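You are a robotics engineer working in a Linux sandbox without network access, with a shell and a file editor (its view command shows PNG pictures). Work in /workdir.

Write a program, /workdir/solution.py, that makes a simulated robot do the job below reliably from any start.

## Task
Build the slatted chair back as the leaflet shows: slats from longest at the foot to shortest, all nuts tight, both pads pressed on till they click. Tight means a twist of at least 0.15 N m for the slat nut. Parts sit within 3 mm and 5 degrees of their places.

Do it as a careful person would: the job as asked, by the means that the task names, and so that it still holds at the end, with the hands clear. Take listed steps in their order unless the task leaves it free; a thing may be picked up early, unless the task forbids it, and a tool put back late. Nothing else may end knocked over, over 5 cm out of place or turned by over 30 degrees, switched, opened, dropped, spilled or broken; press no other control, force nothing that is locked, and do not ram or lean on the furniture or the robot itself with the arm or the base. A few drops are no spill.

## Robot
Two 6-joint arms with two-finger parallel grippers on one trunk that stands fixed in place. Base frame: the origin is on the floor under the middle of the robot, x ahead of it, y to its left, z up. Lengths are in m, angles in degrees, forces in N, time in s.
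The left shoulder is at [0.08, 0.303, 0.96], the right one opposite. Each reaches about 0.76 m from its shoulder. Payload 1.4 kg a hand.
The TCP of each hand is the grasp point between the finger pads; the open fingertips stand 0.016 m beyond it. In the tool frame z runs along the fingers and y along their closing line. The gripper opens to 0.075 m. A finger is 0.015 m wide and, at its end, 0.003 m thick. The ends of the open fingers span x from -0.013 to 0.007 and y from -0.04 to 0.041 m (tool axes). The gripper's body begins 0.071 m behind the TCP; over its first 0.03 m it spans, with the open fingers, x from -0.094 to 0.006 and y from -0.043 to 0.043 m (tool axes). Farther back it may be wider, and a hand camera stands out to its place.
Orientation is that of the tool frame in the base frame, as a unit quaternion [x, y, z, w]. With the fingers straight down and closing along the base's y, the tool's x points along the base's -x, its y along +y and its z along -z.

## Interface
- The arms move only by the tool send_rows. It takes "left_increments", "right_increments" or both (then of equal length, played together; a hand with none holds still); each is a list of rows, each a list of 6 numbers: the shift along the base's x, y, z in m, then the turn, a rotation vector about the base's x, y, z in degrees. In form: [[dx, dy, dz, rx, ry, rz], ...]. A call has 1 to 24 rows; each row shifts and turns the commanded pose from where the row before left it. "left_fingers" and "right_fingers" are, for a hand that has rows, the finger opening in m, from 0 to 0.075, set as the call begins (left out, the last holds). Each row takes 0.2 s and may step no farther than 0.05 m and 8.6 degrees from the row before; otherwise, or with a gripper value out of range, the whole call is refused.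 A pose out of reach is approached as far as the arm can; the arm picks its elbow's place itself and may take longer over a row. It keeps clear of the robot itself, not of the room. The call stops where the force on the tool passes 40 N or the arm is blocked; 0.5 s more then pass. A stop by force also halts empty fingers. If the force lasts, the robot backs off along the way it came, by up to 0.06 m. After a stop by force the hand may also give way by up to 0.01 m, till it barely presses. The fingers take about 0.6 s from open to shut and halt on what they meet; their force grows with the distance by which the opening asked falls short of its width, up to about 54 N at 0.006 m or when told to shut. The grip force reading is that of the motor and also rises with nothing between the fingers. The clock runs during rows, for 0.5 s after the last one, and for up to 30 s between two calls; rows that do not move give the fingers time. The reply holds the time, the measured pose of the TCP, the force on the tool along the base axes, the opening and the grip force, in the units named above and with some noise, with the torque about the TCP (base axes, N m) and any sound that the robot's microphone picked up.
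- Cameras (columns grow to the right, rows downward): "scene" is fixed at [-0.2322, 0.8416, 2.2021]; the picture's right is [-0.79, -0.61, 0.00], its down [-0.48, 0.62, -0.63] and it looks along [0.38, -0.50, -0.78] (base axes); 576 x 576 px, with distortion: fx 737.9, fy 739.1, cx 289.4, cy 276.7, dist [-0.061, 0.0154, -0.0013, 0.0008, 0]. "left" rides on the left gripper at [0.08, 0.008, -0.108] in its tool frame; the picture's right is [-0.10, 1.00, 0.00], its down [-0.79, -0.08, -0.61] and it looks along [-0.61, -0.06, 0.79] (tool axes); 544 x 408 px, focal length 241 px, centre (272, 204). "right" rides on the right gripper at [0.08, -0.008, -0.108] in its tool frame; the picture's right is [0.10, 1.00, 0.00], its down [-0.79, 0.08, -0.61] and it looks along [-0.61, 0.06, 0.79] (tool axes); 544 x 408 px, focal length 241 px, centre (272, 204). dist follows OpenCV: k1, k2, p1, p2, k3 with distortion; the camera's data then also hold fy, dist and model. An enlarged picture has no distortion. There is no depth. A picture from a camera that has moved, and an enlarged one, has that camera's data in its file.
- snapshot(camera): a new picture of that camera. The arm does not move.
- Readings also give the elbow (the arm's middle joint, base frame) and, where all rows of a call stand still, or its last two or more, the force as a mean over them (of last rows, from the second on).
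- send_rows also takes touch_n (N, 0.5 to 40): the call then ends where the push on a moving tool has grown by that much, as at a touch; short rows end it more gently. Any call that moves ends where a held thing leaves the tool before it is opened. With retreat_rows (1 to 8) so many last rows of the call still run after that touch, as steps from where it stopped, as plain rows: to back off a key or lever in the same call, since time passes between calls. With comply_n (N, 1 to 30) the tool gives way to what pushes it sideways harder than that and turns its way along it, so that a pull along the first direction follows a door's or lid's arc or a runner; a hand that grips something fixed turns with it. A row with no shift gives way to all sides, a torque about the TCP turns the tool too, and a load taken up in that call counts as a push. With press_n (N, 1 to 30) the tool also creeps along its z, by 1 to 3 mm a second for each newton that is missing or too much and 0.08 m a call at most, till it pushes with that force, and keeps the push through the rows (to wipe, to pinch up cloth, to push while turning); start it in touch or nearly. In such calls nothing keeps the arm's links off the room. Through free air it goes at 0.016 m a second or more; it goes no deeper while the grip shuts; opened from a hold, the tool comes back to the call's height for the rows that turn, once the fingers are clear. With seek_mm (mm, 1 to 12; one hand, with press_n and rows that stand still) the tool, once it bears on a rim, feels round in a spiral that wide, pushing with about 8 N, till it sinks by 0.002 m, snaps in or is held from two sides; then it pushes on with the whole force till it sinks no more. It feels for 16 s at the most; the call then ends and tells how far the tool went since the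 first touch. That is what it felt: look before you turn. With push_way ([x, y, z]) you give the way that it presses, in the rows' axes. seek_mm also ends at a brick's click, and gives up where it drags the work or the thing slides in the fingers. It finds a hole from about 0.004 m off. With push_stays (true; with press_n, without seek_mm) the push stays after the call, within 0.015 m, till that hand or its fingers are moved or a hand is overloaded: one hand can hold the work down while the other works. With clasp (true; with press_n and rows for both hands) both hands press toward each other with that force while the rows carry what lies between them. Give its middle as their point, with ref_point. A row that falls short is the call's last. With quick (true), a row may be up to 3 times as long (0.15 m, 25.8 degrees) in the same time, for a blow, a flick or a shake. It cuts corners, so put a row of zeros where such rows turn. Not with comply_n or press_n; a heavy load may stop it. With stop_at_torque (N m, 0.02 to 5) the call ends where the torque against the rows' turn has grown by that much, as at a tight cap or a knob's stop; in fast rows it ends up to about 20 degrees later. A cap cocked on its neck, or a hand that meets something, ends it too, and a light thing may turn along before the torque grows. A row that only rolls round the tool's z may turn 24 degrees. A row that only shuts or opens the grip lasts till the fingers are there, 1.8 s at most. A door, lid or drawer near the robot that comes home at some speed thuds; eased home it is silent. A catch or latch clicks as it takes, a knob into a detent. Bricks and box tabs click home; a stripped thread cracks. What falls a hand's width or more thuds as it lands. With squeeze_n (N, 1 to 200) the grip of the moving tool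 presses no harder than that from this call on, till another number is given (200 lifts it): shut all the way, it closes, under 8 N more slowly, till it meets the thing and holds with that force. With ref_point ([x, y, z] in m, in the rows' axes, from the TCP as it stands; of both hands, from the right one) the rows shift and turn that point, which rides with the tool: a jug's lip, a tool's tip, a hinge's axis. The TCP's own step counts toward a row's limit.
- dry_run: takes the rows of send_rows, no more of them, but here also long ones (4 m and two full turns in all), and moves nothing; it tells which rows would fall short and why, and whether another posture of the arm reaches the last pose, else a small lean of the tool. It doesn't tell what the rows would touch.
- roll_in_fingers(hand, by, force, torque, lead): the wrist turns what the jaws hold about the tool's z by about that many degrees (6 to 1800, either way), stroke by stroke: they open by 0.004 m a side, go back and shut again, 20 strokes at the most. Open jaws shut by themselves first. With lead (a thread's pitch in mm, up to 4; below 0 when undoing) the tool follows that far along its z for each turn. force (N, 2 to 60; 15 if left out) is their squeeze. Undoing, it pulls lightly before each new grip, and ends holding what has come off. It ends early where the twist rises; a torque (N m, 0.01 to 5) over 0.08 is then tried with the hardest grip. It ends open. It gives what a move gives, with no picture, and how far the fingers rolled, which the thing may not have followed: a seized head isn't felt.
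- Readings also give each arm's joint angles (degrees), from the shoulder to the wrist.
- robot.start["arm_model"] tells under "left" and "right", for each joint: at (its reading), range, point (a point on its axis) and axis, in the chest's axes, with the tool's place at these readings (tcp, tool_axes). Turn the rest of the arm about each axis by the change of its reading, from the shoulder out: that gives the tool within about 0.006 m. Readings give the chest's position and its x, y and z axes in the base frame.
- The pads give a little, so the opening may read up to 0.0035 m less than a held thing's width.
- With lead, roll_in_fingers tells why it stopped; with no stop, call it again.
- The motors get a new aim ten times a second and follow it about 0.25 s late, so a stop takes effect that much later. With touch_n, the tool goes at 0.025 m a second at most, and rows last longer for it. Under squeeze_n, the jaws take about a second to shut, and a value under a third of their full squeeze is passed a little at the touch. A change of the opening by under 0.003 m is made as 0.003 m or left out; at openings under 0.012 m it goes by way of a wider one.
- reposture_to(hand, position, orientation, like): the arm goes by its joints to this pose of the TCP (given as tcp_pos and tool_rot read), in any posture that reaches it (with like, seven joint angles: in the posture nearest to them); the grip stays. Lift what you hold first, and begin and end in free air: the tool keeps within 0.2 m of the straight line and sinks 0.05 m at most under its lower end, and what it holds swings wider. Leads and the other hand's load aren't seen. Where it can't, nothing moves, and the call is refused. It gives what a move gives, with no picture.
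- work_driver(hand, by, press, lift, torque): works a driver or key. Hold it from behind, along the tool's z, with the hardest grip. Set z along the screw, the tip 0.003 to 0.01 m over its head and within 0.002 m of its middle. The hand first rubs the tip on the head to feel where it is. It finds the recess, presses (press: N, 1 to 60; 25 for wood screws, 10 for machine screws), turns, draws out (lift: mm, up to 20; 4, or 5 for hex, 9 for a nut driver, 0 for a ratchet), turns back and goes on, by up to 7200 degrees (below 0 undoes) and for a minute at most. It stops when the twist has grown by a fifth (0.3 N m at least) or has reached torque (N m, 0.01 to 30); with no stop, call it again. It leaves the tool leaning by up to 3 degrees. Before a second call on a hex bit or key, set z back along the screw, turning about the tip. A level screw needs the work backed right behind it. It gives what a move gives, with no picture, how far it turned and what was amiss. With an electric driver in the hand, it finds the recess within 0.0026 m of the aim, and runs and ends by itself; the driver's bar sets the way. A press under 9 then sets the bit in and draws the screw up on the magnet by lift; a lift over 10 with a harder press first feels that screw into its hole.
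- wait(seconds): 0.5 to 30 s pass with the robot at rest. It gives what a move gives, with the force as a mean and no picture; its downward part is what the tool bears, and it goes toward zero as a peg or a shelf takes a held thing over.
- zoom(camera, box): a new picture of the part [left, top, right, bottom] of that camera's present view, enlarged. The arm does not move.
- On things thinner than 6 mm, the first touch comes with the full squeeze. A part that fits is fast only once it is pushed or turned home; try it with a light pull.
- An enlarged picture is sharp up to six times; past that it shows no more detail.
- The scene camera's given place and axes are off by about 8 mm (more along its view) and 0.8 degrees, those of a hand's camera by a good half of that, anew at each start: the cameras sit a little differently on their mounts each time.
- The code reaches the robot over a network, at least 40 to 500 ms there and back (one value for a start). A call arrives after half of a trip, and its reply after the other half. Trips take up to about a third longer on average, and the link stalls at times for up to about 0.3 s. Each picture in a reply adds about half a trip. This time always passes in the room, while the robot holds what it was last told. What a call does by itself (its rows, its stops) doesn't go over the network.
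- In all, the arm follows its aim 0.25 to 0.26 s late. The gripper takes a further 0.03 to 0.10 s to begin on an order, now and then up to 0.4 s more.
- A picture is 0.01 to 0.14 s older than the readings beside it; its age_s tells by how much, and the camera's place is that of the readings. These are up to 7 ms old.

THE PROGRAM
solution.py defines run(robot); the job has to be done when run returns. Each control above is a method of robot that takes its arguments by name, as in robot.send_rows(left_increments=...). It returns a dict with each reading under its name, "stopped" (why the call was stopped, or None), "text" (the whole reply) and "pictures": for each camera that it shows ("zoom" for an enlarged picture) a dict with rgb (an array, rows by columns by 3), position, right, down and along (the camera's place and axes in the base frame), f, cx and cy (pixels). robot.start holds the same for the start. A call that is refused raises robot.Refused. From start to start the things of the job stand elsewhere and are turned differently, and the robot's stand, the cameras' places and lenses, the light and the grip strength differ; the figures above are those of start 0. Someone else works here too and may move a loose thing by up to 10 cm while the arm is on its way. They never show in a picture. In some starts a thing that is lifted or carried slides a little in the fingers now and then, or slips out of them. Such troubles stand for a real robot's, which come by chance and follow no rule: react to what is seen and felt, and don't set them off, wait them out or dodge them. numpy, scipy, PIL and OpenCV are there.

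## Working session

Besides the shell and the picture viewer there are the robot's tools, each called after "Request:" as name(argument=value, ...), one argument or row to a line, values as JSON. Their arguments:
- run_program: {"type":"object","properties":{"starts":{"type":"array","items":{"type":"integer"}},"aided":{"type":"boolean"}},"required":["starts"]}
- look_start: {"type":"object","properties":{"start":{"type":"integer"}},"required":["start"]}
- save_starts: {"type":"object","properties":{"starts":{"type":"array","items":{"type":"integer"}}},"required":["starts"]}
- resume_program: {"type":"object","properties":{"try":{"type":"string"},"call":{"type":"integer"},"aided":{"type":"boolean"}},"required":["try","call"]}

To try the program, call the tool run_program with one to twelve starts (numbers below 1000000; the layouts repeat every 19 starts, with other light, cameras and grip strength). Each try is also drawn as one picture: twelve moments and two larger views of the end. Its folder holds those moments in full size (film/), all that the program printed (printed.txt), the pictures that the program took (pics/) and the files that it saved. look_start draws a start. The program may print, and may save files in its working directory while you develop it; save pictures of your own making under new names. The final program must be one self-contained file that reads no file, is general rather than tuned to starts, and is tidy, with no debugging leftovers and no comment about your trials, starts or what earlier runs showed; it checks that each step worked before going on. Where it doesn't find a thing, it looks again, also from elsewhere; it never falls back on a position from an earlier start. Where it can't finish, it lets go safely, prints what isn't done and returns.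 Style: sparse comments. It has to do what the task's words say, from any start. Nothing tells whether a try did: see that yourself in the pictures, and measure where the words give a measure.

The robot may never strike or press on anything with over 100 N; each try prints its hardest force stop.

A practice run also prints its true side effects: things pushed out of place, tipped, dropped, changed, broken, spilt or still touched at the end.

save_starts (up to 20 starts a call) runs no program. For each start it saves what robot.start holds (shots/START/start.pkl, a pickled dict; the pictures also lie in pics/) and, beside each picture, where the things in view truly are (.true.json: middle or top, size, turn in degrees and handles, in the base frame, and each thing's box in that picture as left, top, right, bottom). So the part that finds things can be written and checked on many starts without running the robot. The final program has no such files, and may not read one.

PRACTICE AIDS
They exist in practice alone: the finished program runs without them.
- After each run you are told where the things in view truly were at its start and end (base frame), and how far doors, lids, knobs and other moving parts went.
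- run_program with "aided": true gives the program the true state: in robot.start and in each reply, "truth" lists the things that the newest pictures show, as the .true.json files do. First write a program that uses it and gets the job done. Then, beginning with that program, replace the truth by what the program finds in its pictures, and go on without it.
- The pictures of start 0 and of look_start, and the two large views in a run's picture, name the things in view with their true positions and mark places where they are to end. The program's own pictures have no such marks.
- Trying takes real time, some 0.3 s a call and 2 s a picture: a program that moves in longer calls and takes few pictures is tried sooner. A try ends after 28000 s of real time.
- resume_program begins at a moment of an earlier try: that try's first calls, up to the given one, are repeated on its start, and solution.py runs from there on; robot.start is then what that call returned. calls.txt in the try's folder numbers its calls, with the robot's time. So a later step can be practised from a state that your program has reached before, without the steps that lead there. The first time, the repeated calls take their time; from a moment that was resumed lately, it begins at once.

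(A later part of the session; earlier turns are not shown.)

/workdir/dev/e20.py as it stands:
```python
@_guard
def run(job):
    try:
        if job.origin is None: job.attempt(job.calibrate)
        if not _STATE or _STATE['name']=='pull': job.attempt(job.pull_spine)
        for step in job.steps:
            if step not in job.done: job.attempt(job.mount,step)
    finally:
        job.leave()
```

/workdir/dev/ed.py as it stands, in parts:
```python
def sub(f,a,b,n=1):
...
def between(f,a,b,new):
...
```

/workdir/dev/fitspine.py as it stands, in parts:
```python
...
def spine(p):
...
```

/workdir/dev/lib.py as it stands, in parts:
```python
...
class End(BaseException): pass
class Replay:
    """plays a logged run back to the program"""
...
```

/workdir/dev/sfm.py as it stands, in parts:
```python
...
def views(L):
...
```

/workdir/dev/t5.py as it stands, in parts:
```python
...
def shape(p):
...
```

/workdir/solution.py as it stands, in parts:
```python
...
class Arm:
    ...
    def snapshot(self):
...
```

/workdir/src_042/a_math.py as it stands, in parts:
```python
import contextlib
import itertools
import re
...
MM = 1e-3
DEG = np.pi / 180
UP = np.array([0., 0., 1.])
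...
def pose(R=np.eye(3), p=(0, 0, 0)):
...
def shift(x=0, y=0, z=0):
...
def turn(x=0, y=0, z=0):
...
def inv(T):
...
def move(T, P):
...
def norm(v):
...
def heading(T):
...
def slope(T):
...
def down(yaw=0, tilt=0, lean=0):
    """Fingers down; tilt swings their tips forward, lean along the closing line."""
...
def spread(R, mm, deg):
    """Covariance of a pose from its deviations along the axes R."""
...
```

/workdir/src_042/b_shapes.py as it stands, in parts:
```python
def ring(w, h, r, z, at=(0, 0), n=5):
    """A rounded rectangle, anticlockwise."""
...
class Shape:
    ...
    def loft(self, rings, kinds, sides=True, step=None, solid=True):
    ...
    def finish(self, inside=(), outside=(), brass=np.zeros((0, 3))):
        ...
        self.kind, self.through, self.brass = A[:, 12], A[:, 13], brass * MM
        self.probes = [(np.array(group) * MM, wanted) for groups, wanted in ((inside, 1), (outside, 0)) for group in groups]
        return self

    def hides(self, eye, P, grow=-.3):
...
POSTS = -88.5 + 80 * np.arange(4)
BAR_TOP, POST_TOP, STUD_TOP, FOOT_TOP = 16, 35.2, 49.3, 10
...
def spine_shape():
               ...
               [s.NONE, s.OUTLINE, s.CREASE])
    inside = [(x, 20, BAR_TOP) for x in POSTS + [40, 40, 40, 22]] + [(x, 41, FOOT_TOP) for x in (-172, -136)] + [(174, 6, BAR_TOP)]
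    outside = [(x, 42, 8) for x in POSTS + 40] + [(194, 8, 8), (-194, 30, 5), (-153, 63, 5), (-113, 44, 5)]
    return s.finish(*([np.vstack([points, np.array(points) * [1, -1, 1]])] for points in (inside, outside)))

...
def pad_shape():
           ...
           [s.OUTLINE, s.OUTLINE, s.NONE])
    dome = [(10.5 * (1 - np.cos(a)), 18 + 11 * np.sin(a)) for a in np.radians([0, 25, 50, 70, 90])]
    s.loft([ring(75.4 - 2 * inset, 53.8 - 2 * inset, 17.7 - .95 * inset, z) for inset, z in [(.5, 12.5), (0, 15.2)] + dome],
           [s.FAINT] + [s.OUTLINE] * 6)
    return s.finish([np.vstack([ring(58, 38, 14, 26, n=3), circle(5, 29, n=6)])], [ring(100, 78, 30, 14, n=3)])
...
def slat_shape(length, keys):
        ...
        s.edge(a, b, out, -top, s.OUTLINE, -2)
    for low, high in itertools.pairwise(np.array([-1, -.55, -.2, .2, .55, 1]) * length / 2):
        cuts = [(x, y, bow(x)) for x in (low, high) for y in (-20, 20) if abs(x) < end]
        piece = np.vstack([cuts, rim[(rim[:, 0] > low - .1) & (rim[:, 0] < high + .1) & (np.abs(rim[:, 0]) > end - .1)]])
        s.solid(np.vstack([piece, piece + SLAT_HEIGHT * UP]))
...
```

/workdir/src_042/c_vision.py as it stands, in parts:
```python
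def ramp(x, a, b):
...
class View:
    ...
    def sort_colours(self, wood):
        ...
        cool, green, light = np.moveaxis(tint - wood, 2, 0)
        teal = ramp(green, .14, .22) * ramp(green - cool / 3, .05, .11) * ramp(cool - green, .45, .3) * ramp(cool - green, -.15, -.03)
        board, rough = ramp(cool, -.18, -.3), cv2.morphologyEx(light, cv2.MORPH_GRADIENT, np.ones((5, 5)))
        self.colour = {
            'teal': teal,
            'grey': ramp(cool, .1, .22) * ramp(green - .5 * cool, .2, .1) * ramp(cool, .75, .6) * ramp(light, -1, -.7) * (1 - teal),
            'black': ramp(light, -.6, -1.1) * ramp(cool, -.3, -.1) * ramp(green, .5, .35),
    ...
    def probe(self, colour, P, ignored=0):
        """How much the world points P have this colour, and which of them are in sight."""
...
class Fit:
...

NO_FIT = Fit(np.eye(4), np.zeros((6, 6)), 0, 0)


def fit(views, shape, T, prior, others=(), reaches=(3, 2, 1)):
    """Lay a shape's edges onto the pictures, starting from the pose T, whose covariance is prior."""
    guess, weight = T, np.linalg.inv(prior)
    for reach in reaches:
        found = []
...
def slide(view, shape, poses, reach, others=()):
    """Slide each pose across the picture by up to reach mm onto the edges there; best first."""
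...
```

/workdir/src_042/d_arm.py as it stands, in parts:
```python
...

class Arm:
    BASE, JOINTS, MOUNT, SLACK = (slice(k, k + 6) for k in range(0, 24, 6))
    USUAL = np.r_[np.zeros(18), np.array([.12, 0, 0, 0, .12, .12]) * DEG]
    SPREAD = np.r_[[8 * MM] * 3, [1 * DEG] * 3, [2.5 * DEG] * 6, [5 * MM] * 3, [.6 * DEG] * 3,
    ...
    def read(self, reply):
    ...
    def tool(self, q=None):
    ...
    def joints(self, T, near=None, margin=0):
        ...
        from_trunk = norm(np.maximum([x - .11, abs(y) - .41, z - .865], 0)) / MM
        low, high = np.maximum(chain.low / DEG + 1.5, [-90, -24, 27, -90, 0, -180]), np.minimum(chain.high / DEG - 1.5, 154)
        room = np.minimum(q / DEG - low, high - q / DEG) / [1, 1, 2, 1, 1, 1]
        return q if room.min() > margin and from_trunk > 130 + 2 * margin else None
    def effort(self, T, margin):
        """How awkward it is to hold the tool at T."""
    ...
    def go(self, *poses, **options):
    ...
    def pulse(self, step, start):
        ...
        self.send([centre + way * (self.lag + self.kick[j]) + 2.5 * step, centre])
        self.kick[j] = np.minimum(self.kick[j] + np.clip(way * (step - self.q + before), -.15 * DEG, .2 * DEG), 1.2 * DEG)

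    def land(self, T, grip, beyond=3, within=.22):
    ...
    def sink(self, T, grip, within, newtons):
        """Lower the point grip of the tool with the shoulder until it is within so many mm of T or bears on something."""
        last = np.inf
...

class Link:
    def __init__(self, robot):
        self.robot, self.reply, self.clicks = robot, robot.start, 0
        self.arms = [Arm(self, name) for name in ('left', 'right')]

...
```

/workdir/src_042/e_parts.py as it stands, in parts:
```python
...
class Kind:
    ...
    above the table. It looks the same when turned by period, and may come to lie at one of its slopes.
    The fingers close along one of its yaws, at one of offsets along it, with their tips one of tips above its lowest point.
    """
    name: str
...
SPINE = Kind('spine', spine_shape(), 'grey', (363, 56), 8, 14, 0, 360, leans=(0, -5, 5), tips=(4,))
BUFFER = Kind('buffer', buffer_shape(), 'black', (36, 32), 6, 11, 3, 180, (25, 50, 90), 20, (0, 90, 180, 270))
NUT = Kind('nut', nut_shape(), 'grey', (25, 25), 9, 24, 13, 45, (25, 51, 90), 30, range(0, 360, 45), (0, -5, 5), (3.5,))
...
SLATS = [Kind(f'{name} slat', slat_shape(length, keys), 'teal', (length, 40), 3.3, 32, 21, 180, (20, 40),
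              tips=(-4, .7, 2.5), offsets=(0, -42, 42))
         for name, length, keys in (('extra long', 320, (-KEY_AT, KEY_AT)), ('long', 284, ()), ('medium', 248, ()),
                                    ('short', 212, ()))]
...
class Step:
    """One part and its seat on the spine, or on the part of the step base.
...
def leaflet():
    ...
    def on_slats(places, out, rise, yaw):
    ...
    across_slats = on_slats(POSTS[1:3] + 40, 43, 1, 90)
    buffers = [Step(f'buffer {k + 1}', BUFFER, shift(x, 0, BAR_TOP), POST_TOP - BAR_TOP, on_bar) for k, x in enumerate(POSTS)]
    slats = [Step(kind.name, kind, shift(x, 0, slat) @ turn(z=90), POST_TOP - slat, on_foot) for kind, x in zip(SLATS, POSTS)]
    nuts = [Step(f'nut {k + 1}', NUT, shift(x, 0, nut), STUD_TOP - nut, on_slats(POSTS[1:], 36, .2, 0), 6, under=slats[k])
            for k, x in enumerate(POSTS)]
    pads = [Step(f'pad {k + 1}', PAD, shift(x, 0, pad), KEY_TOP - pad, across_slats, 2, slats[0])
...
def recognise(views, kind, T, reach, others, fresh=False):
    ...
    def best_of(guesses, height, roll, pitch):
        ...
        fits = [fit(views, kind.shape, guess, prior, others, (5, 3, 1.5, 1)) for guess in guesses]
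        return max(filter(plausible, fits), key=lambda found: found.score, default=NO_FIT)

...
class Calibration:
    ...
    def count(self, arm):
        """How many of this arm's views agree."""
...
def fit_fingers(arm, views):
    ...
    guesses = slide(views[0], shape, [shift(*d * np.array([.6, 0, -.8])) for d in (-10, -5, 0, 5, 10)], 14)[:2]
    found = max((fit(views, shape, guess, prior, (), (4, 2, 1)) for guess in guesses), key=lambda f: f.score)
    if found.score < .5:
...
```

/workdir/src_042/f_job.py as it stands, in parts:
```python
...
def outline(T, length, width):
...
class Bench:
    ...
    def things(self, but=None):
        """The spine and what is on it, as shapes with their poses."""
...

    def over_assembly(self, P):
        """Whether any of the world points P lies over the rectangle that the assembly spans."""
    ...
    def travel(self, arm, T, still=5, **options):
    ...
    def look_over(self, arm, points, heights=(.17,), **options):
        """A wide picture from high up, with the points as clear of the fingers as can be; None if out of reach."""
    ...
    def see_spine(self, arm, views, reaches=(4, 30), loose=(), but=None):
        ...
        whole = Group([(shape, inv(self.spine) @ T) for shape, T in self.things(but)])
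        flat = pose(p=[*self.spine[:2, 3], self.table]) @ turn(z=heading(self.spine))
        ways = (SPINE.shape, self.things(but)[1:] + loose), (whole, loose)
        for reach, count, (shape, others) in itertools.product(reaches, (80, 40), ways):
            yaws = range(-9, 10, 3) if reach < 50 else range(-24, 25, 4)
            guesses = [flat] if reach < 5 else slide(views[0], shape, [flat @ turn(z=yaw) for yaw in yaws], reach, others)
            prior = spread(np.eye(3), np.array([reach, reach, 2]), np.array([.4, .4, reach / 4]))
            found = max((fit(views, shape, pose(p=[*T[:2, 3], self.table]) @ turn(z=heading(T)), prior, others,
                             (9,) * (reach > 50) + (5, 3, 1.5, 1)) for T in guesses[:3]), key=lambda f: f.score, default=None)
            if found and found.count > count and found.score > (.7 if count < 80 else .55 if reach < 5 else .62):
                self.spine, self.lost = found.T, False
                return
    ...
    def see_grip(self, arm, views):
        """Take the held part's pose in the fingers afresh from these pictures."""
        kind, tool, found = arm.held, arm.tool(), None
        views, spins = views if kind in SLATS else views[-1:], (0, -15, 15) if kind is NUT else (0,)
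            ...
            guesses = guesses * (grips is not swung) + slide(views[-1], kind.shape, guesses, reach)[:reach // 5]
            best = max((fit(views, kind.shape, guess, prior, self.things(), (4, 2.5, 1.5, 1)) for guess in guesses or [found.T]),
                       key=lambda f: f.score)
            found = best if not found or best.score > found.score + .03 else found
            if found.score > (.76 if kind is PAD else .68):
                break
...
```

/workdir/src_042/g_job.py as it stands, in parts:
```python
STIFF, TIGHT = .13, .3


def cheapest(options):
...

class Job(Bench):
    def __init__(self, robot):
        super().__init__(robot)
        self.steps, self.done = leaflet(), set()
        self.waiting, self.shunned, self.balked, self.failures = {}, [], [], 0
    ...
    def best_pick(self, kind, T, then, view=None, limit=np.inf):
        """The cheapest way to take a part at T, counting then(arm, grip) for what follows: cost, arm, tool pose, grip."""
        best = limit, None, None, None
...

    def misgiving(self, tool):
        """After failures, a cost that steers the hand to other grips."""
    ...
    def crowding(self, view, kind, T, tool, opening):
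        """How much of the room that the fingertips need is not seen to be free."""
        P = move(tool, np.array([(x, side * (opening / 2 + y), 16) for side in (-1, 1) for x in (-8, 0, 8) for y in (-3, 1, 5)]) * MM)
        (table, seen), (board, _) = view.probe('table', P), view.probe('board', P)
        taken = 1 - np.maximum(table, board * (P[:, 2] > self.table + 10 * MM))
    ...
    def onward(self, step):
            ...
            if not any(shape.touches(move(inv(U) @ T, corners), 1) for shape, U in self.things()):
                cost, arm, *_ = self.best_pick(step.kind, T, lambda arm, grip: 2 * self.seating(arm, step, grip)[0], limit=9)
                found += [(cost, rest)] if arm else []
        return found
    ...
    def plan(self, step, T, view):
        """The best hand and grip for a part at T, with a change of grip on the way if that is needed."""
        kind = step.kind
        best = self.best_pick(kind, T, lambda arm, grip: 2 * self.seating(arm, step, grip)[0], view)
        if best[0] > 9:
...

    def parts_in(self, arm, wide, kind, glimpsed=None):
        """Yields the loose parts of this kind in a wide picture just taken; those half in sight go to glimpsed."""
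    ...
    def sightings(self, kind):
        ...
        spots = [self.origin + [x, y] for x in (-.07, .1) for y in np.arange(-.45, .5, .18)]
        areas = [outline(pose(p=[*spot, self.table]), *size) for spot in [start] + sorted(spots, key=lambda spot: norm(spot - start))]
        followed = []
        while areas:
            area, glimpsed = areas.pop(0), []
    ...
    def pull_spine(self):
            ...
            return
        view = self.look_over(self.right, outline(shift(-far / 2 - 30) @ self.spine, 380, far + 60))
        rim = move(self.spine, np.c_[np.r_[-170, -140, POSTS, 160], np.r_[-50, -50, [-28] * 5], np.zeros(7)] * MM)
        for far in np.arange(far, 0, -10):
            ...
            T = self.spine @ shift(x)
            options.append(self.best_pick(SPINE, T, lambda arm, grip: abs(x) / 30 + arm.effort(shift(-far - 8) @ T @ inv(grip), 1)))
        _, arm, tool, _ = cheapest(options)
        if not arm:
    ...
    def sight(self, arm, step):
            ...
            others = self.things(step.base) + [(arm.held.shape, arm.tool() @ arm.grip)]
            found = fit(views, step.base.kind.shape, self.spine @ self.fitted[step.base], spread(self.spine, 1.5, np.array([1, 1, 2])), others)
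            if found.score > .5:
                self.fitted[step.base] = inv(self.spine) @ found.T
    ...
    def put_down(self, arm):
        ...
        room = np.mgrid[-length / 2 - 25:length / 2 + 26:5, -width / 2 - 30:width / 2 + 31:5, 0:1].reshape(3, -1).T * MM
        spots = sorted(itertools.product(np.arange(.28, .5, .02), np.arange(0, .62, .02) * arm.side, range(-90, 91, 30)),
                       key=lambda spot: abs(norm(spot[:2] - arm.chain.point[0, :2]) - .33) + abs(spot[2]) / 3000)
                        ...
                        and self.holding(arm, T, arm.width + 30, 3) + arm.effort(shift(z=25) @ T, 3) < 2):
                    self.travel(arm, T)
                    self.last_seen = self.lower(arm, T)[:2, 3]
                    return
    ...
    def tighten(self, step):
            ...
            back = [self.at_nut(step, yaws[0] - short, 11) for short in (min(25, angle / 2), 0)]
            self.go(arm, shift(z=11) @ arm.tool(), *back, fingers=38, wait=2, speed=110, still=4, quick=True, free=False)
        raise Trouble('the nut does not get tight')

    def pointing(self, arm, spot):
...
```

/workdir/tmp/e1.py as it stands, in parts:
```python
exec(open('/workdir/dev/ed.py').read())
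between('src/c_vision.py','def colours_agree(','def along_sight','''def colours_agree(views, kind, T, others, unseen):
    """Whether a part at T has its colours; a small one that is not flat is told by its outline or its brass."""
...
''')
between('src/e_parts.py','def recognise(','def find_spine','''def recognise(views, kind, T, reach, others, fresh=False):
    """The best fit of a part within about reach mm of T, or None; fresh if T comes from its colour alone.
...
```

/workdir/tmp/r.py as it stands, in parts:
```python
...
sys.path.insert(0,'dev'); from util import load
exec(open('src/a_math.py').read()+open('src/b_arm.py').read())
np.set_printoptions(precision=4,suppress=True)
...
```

```bash
cd /workdir; cat > tmp/e2.py <<'EOF'
exec(open('/workdir/dev/ed.py').read())
sub('src/a_math.py','import contextlib\n','''"""Builds the slatted chair back: buffers, slats, nuts and pads, in the order of the leaflet.

Both arms are first calibrated on views of the spine. Each part is then found with a hand camera by fitting its edges,
seen again in the fingers, lowered onto its post and checked on its seat.
Poses are 4 x 4 matrices in metres; plain numbers are millimetres and degrees unless they carry MM or DEG.
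"""
import contextlib
''')
f='src/b_shapes.py'
sub(f,"""        self.probes = [(np.array(group) * MM, wanted) for groups, wanted in ((inside, 1), (outside, 0)) for group in groups]
""","""        self.probes = [(np.array(group) * MM, wanted)
                       for groups, wanted in ((inside, 1), (outside, 0)) for group in groups]
""")
sub(f,"""    inside = [(x, 20, BAR_TOP) for x in POSTS + [40, 40, 40, 22]] + [(x, 41, FOOT_TOP) for x in (-172, -136)] + [(174, 6, BAR_TOP)]
""","""    inside = [(x, 20, BAR_TOP) for x in POSTS + [40, 40, 40, 22]]
    inside += [(-172, 41, FOOT_TOP), (-136, 41, FOOT_TOP), (174, 6, BAR_TOP)]
""")
sub(f,"""    dome = [(10.5 * (1 - np.cos(a)), 18 + 11 * np.sin(a)) for a in np.radians([0, 25, 50, 70, 90])]
    s.loft([ring(75.4 - 2 * inset, 53.8 - 2 * inset, 17.7 - .95 * inset, z) for inset, z in [(.5, 12.5), (0, 15.2)] + dome],
""","""    dome = [(.5, 12.5), (0, 15.2)]
    dome += [(10.5 * (1 - np.cos(a)), 18 + 11 * np.sin(a)) for a in np.radians([0, 25, 50, 70, 90])]
    s.loft([ring(75.4 - 2 * inset, 53.8 - 2 * inset, 17.7 - .95 * inset, z) for inset, z in dome],
""")
sub(f,"""    for low, high in itertools.pairwise(np.array([-1, -.55, -.2, .2, .55, 1]) * length / 2):
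""","""    rounded = rim[np.abs(rim[:, 0]) > end - .1]
    for low, high in itertools.pairwise(np.array([-1, -.55, -.2, .2, .55, 1]) * length / 2):
""")
sub(f,"""rim[(rim[:, 0] > low - .1) & (rim[:, 0] < high + .1) & (np.abs(rim[:, 0]) > end - .1)]])""","""rounded[(rounded[:, 0] > low - .1) & (rounded[:, 0] < high + .1)]])""")
f='src/c_vision.py'
sub(f,"""        teal = ramp(green, .14, .22) * ramp(green - cool / 3, .05, .11) * ramp(cool - green, .45, .3) * ramp(cool - green, -.15, -.03)
""","""        teal = (ramp(green, .14, .22) * ramp(green - cool / 3, .05, .11)
                * ramp(cool - green, .45, .3) * ramp(cool - green, -.15, -.03))
        grey = ramp(cool, .1, .22) * ramp(green - .5 * cool, .2, .1) * ramp(cool, .75, .6) * ramp(light, -1, -.7)
""")
sub(f,"""'grey': ramp(cool, .1, .22) * ramp(green - .5 * cool, .2, .1) * ramp(cool, .75, .6) * ramp(light, -1, -.7) * (1 - teal),""","""'grey': grey * (1 - teal),""")
f='src/d_arm.py'
sub(f,"""        low, high = np.maximum(chain.low / DEG + 1.5, [-90, -24, 27, -90, 0, -180]), np.minimum(chain.high / DEG - 1.5, 154)
""","""        low = np.maximum(chain.low / DEG + 1.5, [-90, -24, 27, -90, 0, -180])
        high = np.minimum(chain.high / DEG - 1.5, 154)
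""")
sub(f,"""        self.kick[j] = np.minimum(self.kick[j] + np.clip(way * (step - self.q + before), -.15 * DEG, .2 * DEG), 1.2 * DEG)
""","""        short = way * (step - self.q + before)
        self.kick[j] = np.minimum(self.kick[j] + np.clip(short, -.15 * DEG, .2 * DEG), 1.2 * DEG)
""")
sub(f,'''"""Lower the point grip of the tool with the shoulder until it is within so many mm of T or bears on something."""''','''"""Lower the point grip of the tool with the shoulder until it is within so many mm of T or bears down."""''')
sub(f,'''class Arm:
''','''class Arm:
    """One arm with its camera: where it truly is, and how to get it somewhere in spite of its friction."""
''')
sub(f,'''class Link:
''','''class Link:
    """Passes calls to the robot, keeps the arms' readings fresh and listens for clicks."""

''')
f='src/e_parts.py'
sub(f,"""    The fingers close along one of its yaws, at one of offsets along it, with their tips one of tips above its lowest point.
""","""    The fingers close along one of its yaws, at one of offsets along it, with their ends one of tips above its bottom.
""")
sub(f,"""    buffers = [Step(f'buffer {k + 1}', BUFFER, shift(x, 0, BAR_TOP), POST_TOP - BAR_TOP, on_bar) for k, x in enumerate(POSTS)]
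    slats = [Step(kind.name, kind, shift(x, 0, slat) @ turn(z=90), POST_TOP - slat, on_foot) for kind, x in zip(SLATS, POSTS)]
    nuts = [Step(f'nut {k + 1}', NUT, shift(x, 0, nut), STUD_TOP - nut, on_slats(POSTS[1:], 36, .2, 0), 6, under=slats[k])
""","""    beside_studs = on_slats(POSTS[1:], 36, .2, 0)
    buffers = [Step(f'buffer {k + 1}', BUFFER, shift(x, 0, BAR_TOP), POST_TOP - BAR_TOP, on_bar)
               for k, x in enumerate(POSTS)]
    slats = [Step(kind.name, kind, shift(x, 0, slat) @ turn(z=90), POST_TOP - slat, on_foot)
             for kind, x in zip(SLATS, POSTS)]
    nuts = [Step(f'nut {k + 1}', NUT, shift(x, 0, nut), STUD_TOP - nut, beside_studs, 6, under=slats[k])
""")
f='src/f_job.py'
sub(f,"""            yaws = range(-9, 10, 3) if reach < 50 else range(-24, 25, 4)
            guesses = [flat] if reach < 5 else slide(views[0], shape, [flat @ turn(z=yaw) for yaw in yaws], reach, others)
            prior = spread(np.eye(3), np.array([reach, reach, 2]), np.array([.4, .4, reach / 4]))
            found = max((fit(views, shape, pose(p=[*T[:2, 3], self.table]) @ turn(z=heading(T)), prior, others,
                             (9,) * (reach > 50) + (5, 3, 1.5, 1)) for T in guesses[:3]), key=lambda f: f.score, default=None)
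            if found and found.count > count and found.score > (.7 if count < 80 else .55 if reach < 5 else .62):
""","""            turned = [flat @ turn(z=yaw) for yaw in (range(-9, 10, 3) if reach < 50 else range(-24, 25, 4))]
            guesses = [flat] if reach < 5 else slide(views[0], shape, turned, reach, others)[:3]
            prior = spread(np.eye(3), np.array([reach, reach, 2]), np.array([.4, .4, reach / 4]))
            found = best_fit(fit(views, shape, self.on_table(T), prior, others, (9,) * (reach > 50) + (5, 3, 1.5, 1))
                             for T in guesses)
            if found.count > count and found.score > (.7 if count < 80 else .55 if reach < 5 else .62):
""")
sub(f,"""        flat = pose(p=[*self.spine[:2, 3], self.table]) @ turn(z=heading(self.spine))
        ways = (SPINE.shape, self.things(but)[1:] + loose), (whole, loose)
""","""        flat, ways = self.on_table(self.spine), ((SPINE.shape, self.things(but)[1:] + loose), (whole, loose))
""")
sub(f,"""    def over_assembly(self, P):""","""    def on_table(self, T):
        return pose(p=[*T[:2, 3], self.table]) @ turn(z=heading(T))

    def over_assembly(self, P):""")
sub(f,"""            best = max((fit(views, kind.shape, guess, prior, self.things(), (4, 2.5, 1.5, 1)) for guess in guesses or [found.T]),
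                       key=lambda f: f.score)
            found = best if not found or best.score > found.score + .03 else found
""","""            best = best_fit(fit(views, kind.shape, guess, prior, self.things(), (4, 2.5, 1.5, 1)) for guess in guesses)
            found = best if best.score > found.score + .03 else found
""")
sub(f,"kind, tool, found = arm.held, arm.tool(), None","kind, tool, found = arm.held, arm.tool(), NO_FIT")
sub('src/c_vision.py','''NO_FIT = Fit(np.eye(4), np.zeros((6, 6)), 0, 0)

''','''NO_FIT = Fit(np.eye(4), np.zeros((6, 6)), 0, 0)


def best_fit(fits):
    return max(fits, key=lambda found: found.score, default=NO_FIT)

''')
f='src/e_parts.py'
sub(f,"return max(filter(plausible, fits), key=lambda found: found.score, default=NO_FIT)","return best_fit(filter(plausible, fits))")
sub(f,"found = max((fit(views, shape, guess, prior, (), (4, 2, 1)) for guess in guesses), key=lambda f: f.score)","found = best_fit(fit(views, shape, guess, prior, (), (4, 2, 1)) for guess in guesses)")
f='src/g_job.py'
sub(f,'''"""The cheapest way to take a part at T, counting then(arm, grip) for what follows: cost, arm, tool pose, grip."""''','''"""The cheapest way to take a part at T, with then(arm, grip) for what follows: cost, arm, tool pose, grip."""''')
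sub(f,"""        P = move(tool, np.array([(x, side * (opening / 2 + y), 16) for side in (-1, 1) for x in (-8, 0, 8) for y in (-3, 1, 5)]) * MM)
""","""        room = [(x, side * (opening / 2 + y), 16) for side in (-1, 1) for x in (-8, 0, 8) for y in (-3, 1, 5)]
        P = move(tool, np.array(room) * MM)
""")
sub(f,"""                cost, arm, *_ = self.best_pick(step.kind, T, lambda arm, grip: 2 * self.seating(arm, step, grip)[0], limit=9)
""","""                cost, arm, *_ = self.direct_pick(step, T, limit=9)
""")
sub(f,"""    def misgiving(self, tool):""","""    def direct_pick(self, step, T, view=None, limit=np.inf):
        return self.best_pick(step.kind, T, lambda arm, grip: 2 * self.seating(arm, step, grip)[0], view, limit)

    def misgiving(self, tool):""")
between(f,"""        kind = step.kind
        best = self.best_pick(kind, T""","    def parts_in","""        def by_a_rest(arm, grip):
            return 5 + self.relaying(arm, step, grip, onward)[0]

        def by_the_table(arm, grip):
            return 15 + slope(righted(grip) @ grip) / 4
        best = self.direct_pick(step, T, view)
        if best[0] > 9:
            onward = self.onward(step)
            best = cheapest([best, self.best_pick(step.kind, T, by_a_rest, view)])
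        if best[0] > 18:
            best = cheapest([best, self.best_pick(step.kind, T, by_the_table, view)])
        return best

""")
sub(f,"""        areas = [outline(pose(p=[*spot, self.table]), *size) for spot in [start] + sorted(spots, key=lambda spot: norm(spot - start))]
        followed = []
""","""        spots.sort(key=lambda spot: norm(spot - start))
        areas, followed = [outline(pose(p=[*spot, self.table]), *size) for spot in [start] + spots], []
""")
sub(f,"""            options.append(self.best_pick(SPINE, T, lambda arm, grip: abs(x) / 30 + arm.effort(shift(-far - 8) @ T @ inv(grip), 1)))
""","""            goal = shift(-far - 8) @ T
            options.append(self.best_pick(SPINE, T, lambda arm, grip: abs(x) / 30 + arm.effort(goal @ inv(grip), 1)))
""")
sub(f,"""            found = fit(views, step.base.kind.shape, self.spine @ self.fitted[step.base], spread(self.spine, 1.5, np.array([1, 1, 2])), others)
""","""            prior = spread(self.spine, 1.5, np.array([1, 1, 2]))
            found = fit(views, step.base.kind.shape, self.spine @ self.fitted[step.base], prior, others)
""")
between(f,"        spots = sorted(itertools.product(np.arange(.28","                    self.travel(arm, T)\n                    self.last_seen","""        spots = list(itertools.product(np.arange(.28, .5, .02), np.arange(0, .62, .02) * arm.side, range(-90, 91, 30)))
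        spots.sort(key=lambda spot: abs(norm(spot[:2] - arm.chain.point[0, :2]) - .33) + abs(spot[2]) / 3000)
        for middle in (.32, .5, .14):
            view = self.look_over(arm, outline(pose(p=[.35, middle * arm.side, self.table]), 200, 260), (.17, .22))
            grounds = [('table', 0), ('bare board', 9)] if view else []
            for (ground, height), (x, y, yaw) in itertools.product(grounds, spots):
                place = pose(p=[x, y, self.table]) @ shift(z=height) @ turn(z=yaw)
                T, P = pose(p=-drop * UP) @ place @ R, move(place, room)
                if (np.prod(view.probe(ground, P), 0).min() > .4 and not self.over_assembly(P)
                        and self.holding(arm, T, arm.width + 30, 3) + arm.effort(shift(z=25) @ T, 3) < 2):
""")
sub(f,"""            self.go(arm, shift(z=11) @ arm.tool(), *back, fingers=38, wait=2, speed=110, still=4, quick=True, free=False)
""","""            self.go(arm, shift(z=11) @ arm.tool(), *back,
                    fingers=38, wait=2, speed=110, still=4, quick=True, free=False)
""")
sub(f,"""class Job(Bench):
""","""class Job(Bench):
    \"\"\"Works through the leaflet.\"\"\"

""")
sub(f,"STIFF, TIGHT = .13, .3\n","STIFF, TIGHT = .13, .3  # N m\n")
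EOF
python3 tmp/e2.py; cat dev/ed.py; cat > dev/final.py <<'EOF'
"""final.py [out]: the finished program"""
import glob,sys
src='\n\n\n'.join(open(f).read().strip('\n') for f in sorted(glob.glob('/workdir/src/*.py')))+'\n'
compile(src,'solution.py','exec'); open(sys.argv[1] if len(sys.argv)>1 else '/workdir/solution.py','w').write(src)
print(src.count('\n'),'lines; too long:',[k+1 for k,l in enumerate(src.split('\n')) if len(l)>120])
EOF
python3 dev/final.py tmp/final.py; cat dev/smoke.py | cut -c1-200
```

```text
def sub(f,a,b,n=1):
    f='/workdir/'+f; s=open(f).read(); assert s.count(a)==n,(f,a,s.count(a)); open(f,'w').write(s.replace(a,b))
def between(f,a,b,new):
    f='/workdir/'+f; s=open(f).read(); assert s.count(a)==1,(f,a,s.count(a)); i=s.index(a); j=s.index(b,i) if b else len(s); open(f,'w').write(s[:i]+new+s[j:])
1845 lines; too long: []
"""smoke.py main run checkpoint calls: runs the current code on logged replies (leniently matched) to catch exceptions"""
import sys,subprocess,shutil
exec(open('/workdir/dev/lib.py').read())
main,run_,name,count=sys.argv[1:5]
src=''.join(open(f).read() for f in sorted(glob.glob('/workdir/src/*.py')))+open('/workdir/dev/rec.py').read()+open('/workdir/dev/drv.py').read()
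class Lenient(Replay):
    def __getattr__(s,name):
        def call(**k):
            s.left-=1
            n=next((i for i in range(s.n+1,len(s.L)) if s.L[i][0]==name and (name=='send_rows' or s.L[i][1].get('camera')==k.get('camera'))),None)
            if n is None or s.left<0: raise End('log ends')
            s.n=n; s.last=s.reply(n); return s.last
        return call
r=Lenient(run_); r.left=int(count)
if name!='-':
    st=[s for l in open(rundir(run_)+'/checkpoints.txt') for s in [eval(l,{'inf':1e999})] if s['name']==name][0]
    r.n=st['n']; k=max(i for i in range(r.n+1) if 'left_tcp_pos' in r.L[i][2]); r.start=r.L[k][2]; src+=f'_STATE={st!r}\n'
src+=open(main).read(); os.chdir('/workdir/tmp'); open('trace.txt','w'); G={}
exec(compile(src,'program.py','exec'),G)
try: G['run'](r)
except End as e: print(e)
print(''.join(l[:140].rstrip()+'\n' for l in open('trace.txt') if 'change' not in l)[-int(sys.argv[5]) if len(sys.argv)>5 else -2500:])
```

```bash
cd /workdir; cat > tmp/e3.py <<'EOF'
exec(open('/workdir/dev/ed.py').read())
sub('src/g_job.py',"""        view = self.look_over(self.right, outline(shift(-far / 2 - 30) @ self.spine, 380, far + 60))
""","""        way = outline(shift(-far / 2 - 30) @ self.spine, 380, far + 60)
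        view = self.look_over(self.right, way) or self.right.snapshot()
""")
EOF
python3 tmp/e3.py; cd dev; cat > same.py <<'EOF'
"""same.py run [upto]: does the present solution.py ask for the same calls as that run?"""
import sys
exec(open('/workdir/dev/lib.py').read())
class Strict(Replay):
    worst=0
    def __getattr__(s,name):
        f=Replay.__getattr__(s,name)
        def call(**k):
            r=f(**k); old=s.L[s.n][1]
            for key,v in k.items():
                if key not in old or (isinstance(v,str) and v!=old[key]): raise End(f'call {s.n}: {key} differs')
                if not isinstance(v,str):
                    if np.shape(v)!=np.shape(old[key]): raise End(f'call {s.n}: shape of {key} differs')
                    s.worst=max(s.worst,np.abs(np.array(v,float)-np.array(old[key],float)).max())
            return r
        return call
r=Strict(sys.argv[1],int(sys.argv[2]) if len(sys.argv)>2 else 10**9); G={}; src=open('/workdir/solution.py').read(); os.chdir('/workdir/tmp'); open('trace.txt','w')
exec(compile(src,'program.py','exec'),G)
try: G['run'](r)
except End as e: print(e)
print('reached',r.n,'of',len(r.L)-1,'worst difference',r.worst)
EOF
python3 multi.py '40_42|recover|0|long slat' '40_49|recover|0|long slat' '40_51|recover|0|long slat' >/dev/null; python3 same.py 41_42; python3 same.py 42_51; python3 build.py e20.py; python3 same.py 40_48 75; python3 smoke.py e20.py 40_48 "pad 1" 120 1200
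```

```text
reached 76 of 76 worst difference 0
reached 81 of 81 worst difference 0
log ends
reached 75 of 1553 worst difference 0.011615889314108091
Trying again: the spine is not where it was.
Trying again: the pad slipped out of the right hand.
log ends
  -0.37    2.04    1.35   -0.37 -179.58]
1503 2533.5 plan [ 548.64 -432.37  751.62] yaw -89.6 slope 0.9 cost 1.8 ('right', 'tool yaw 90 tilt 0 lean -1')
1506 2541.4 recognise pad 0.85 n 186 [ 549.02 -433.51  752.35] yaw -89.9 slope 0.1 moved [ 0.38 -1.15  0.73  0.33  0.85 -0.36]
1506 2541.4 plan [ 549.02 -433.51  752.35] yaw -89.9 slope 0.1 cost 1.4 ('right', 'tool yaw 90 tilt 0 lean -0')
1508 2547.2 pushed: miss [ 0.85 -0.29  1.72 -0.04  0.15 -0.1 ] force [-0.5  -0.06  0.62]
1509 2549.1 grasp right miss [ 0.93 -0.3   1.54 -0.04  0.14 -0.1 ] width 50.6
1512 2552.0 insert right
1515 2559.0 sight: part at [-2.38  3.96 48.7  -3.    0.67]
1518 2566.6 pushed: miss [-1.42 -0.14  1.18  0.35 -0.18  0.03] force [-0.36  0.09  0.8 ]
1520 2566.6 sight: part at [-0.49  0.09  5.37 -2.74  0.61]
1520 2566.6 land from [-0.49  0.09  6.17 -0.16 -0.93  0.22]
1524 2574.2 landed    [-1.32 -1.76 -0.92 -0.58 -0.83  0.24] pulses 3 [-0.39 -1.    0.85]
1528 2579.4 pushed: miss [-1.51  0.    1.66 -0.03  0.   -0.04] force [-0.95 -1.35  0.51]
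1532 2579.4 TROUBLE in see_spine : the spine is not where it was
1532 2579.4 recover
1535 2592.5 TROUBLE in go : the pad slipped out of the right hand
1535 2592.5 recover
```

```bash
cd /workdir; python3 dev/build.py dev/e20.py; rm -rf src_042; cp -r src src_043
```

```text
(no output)
```

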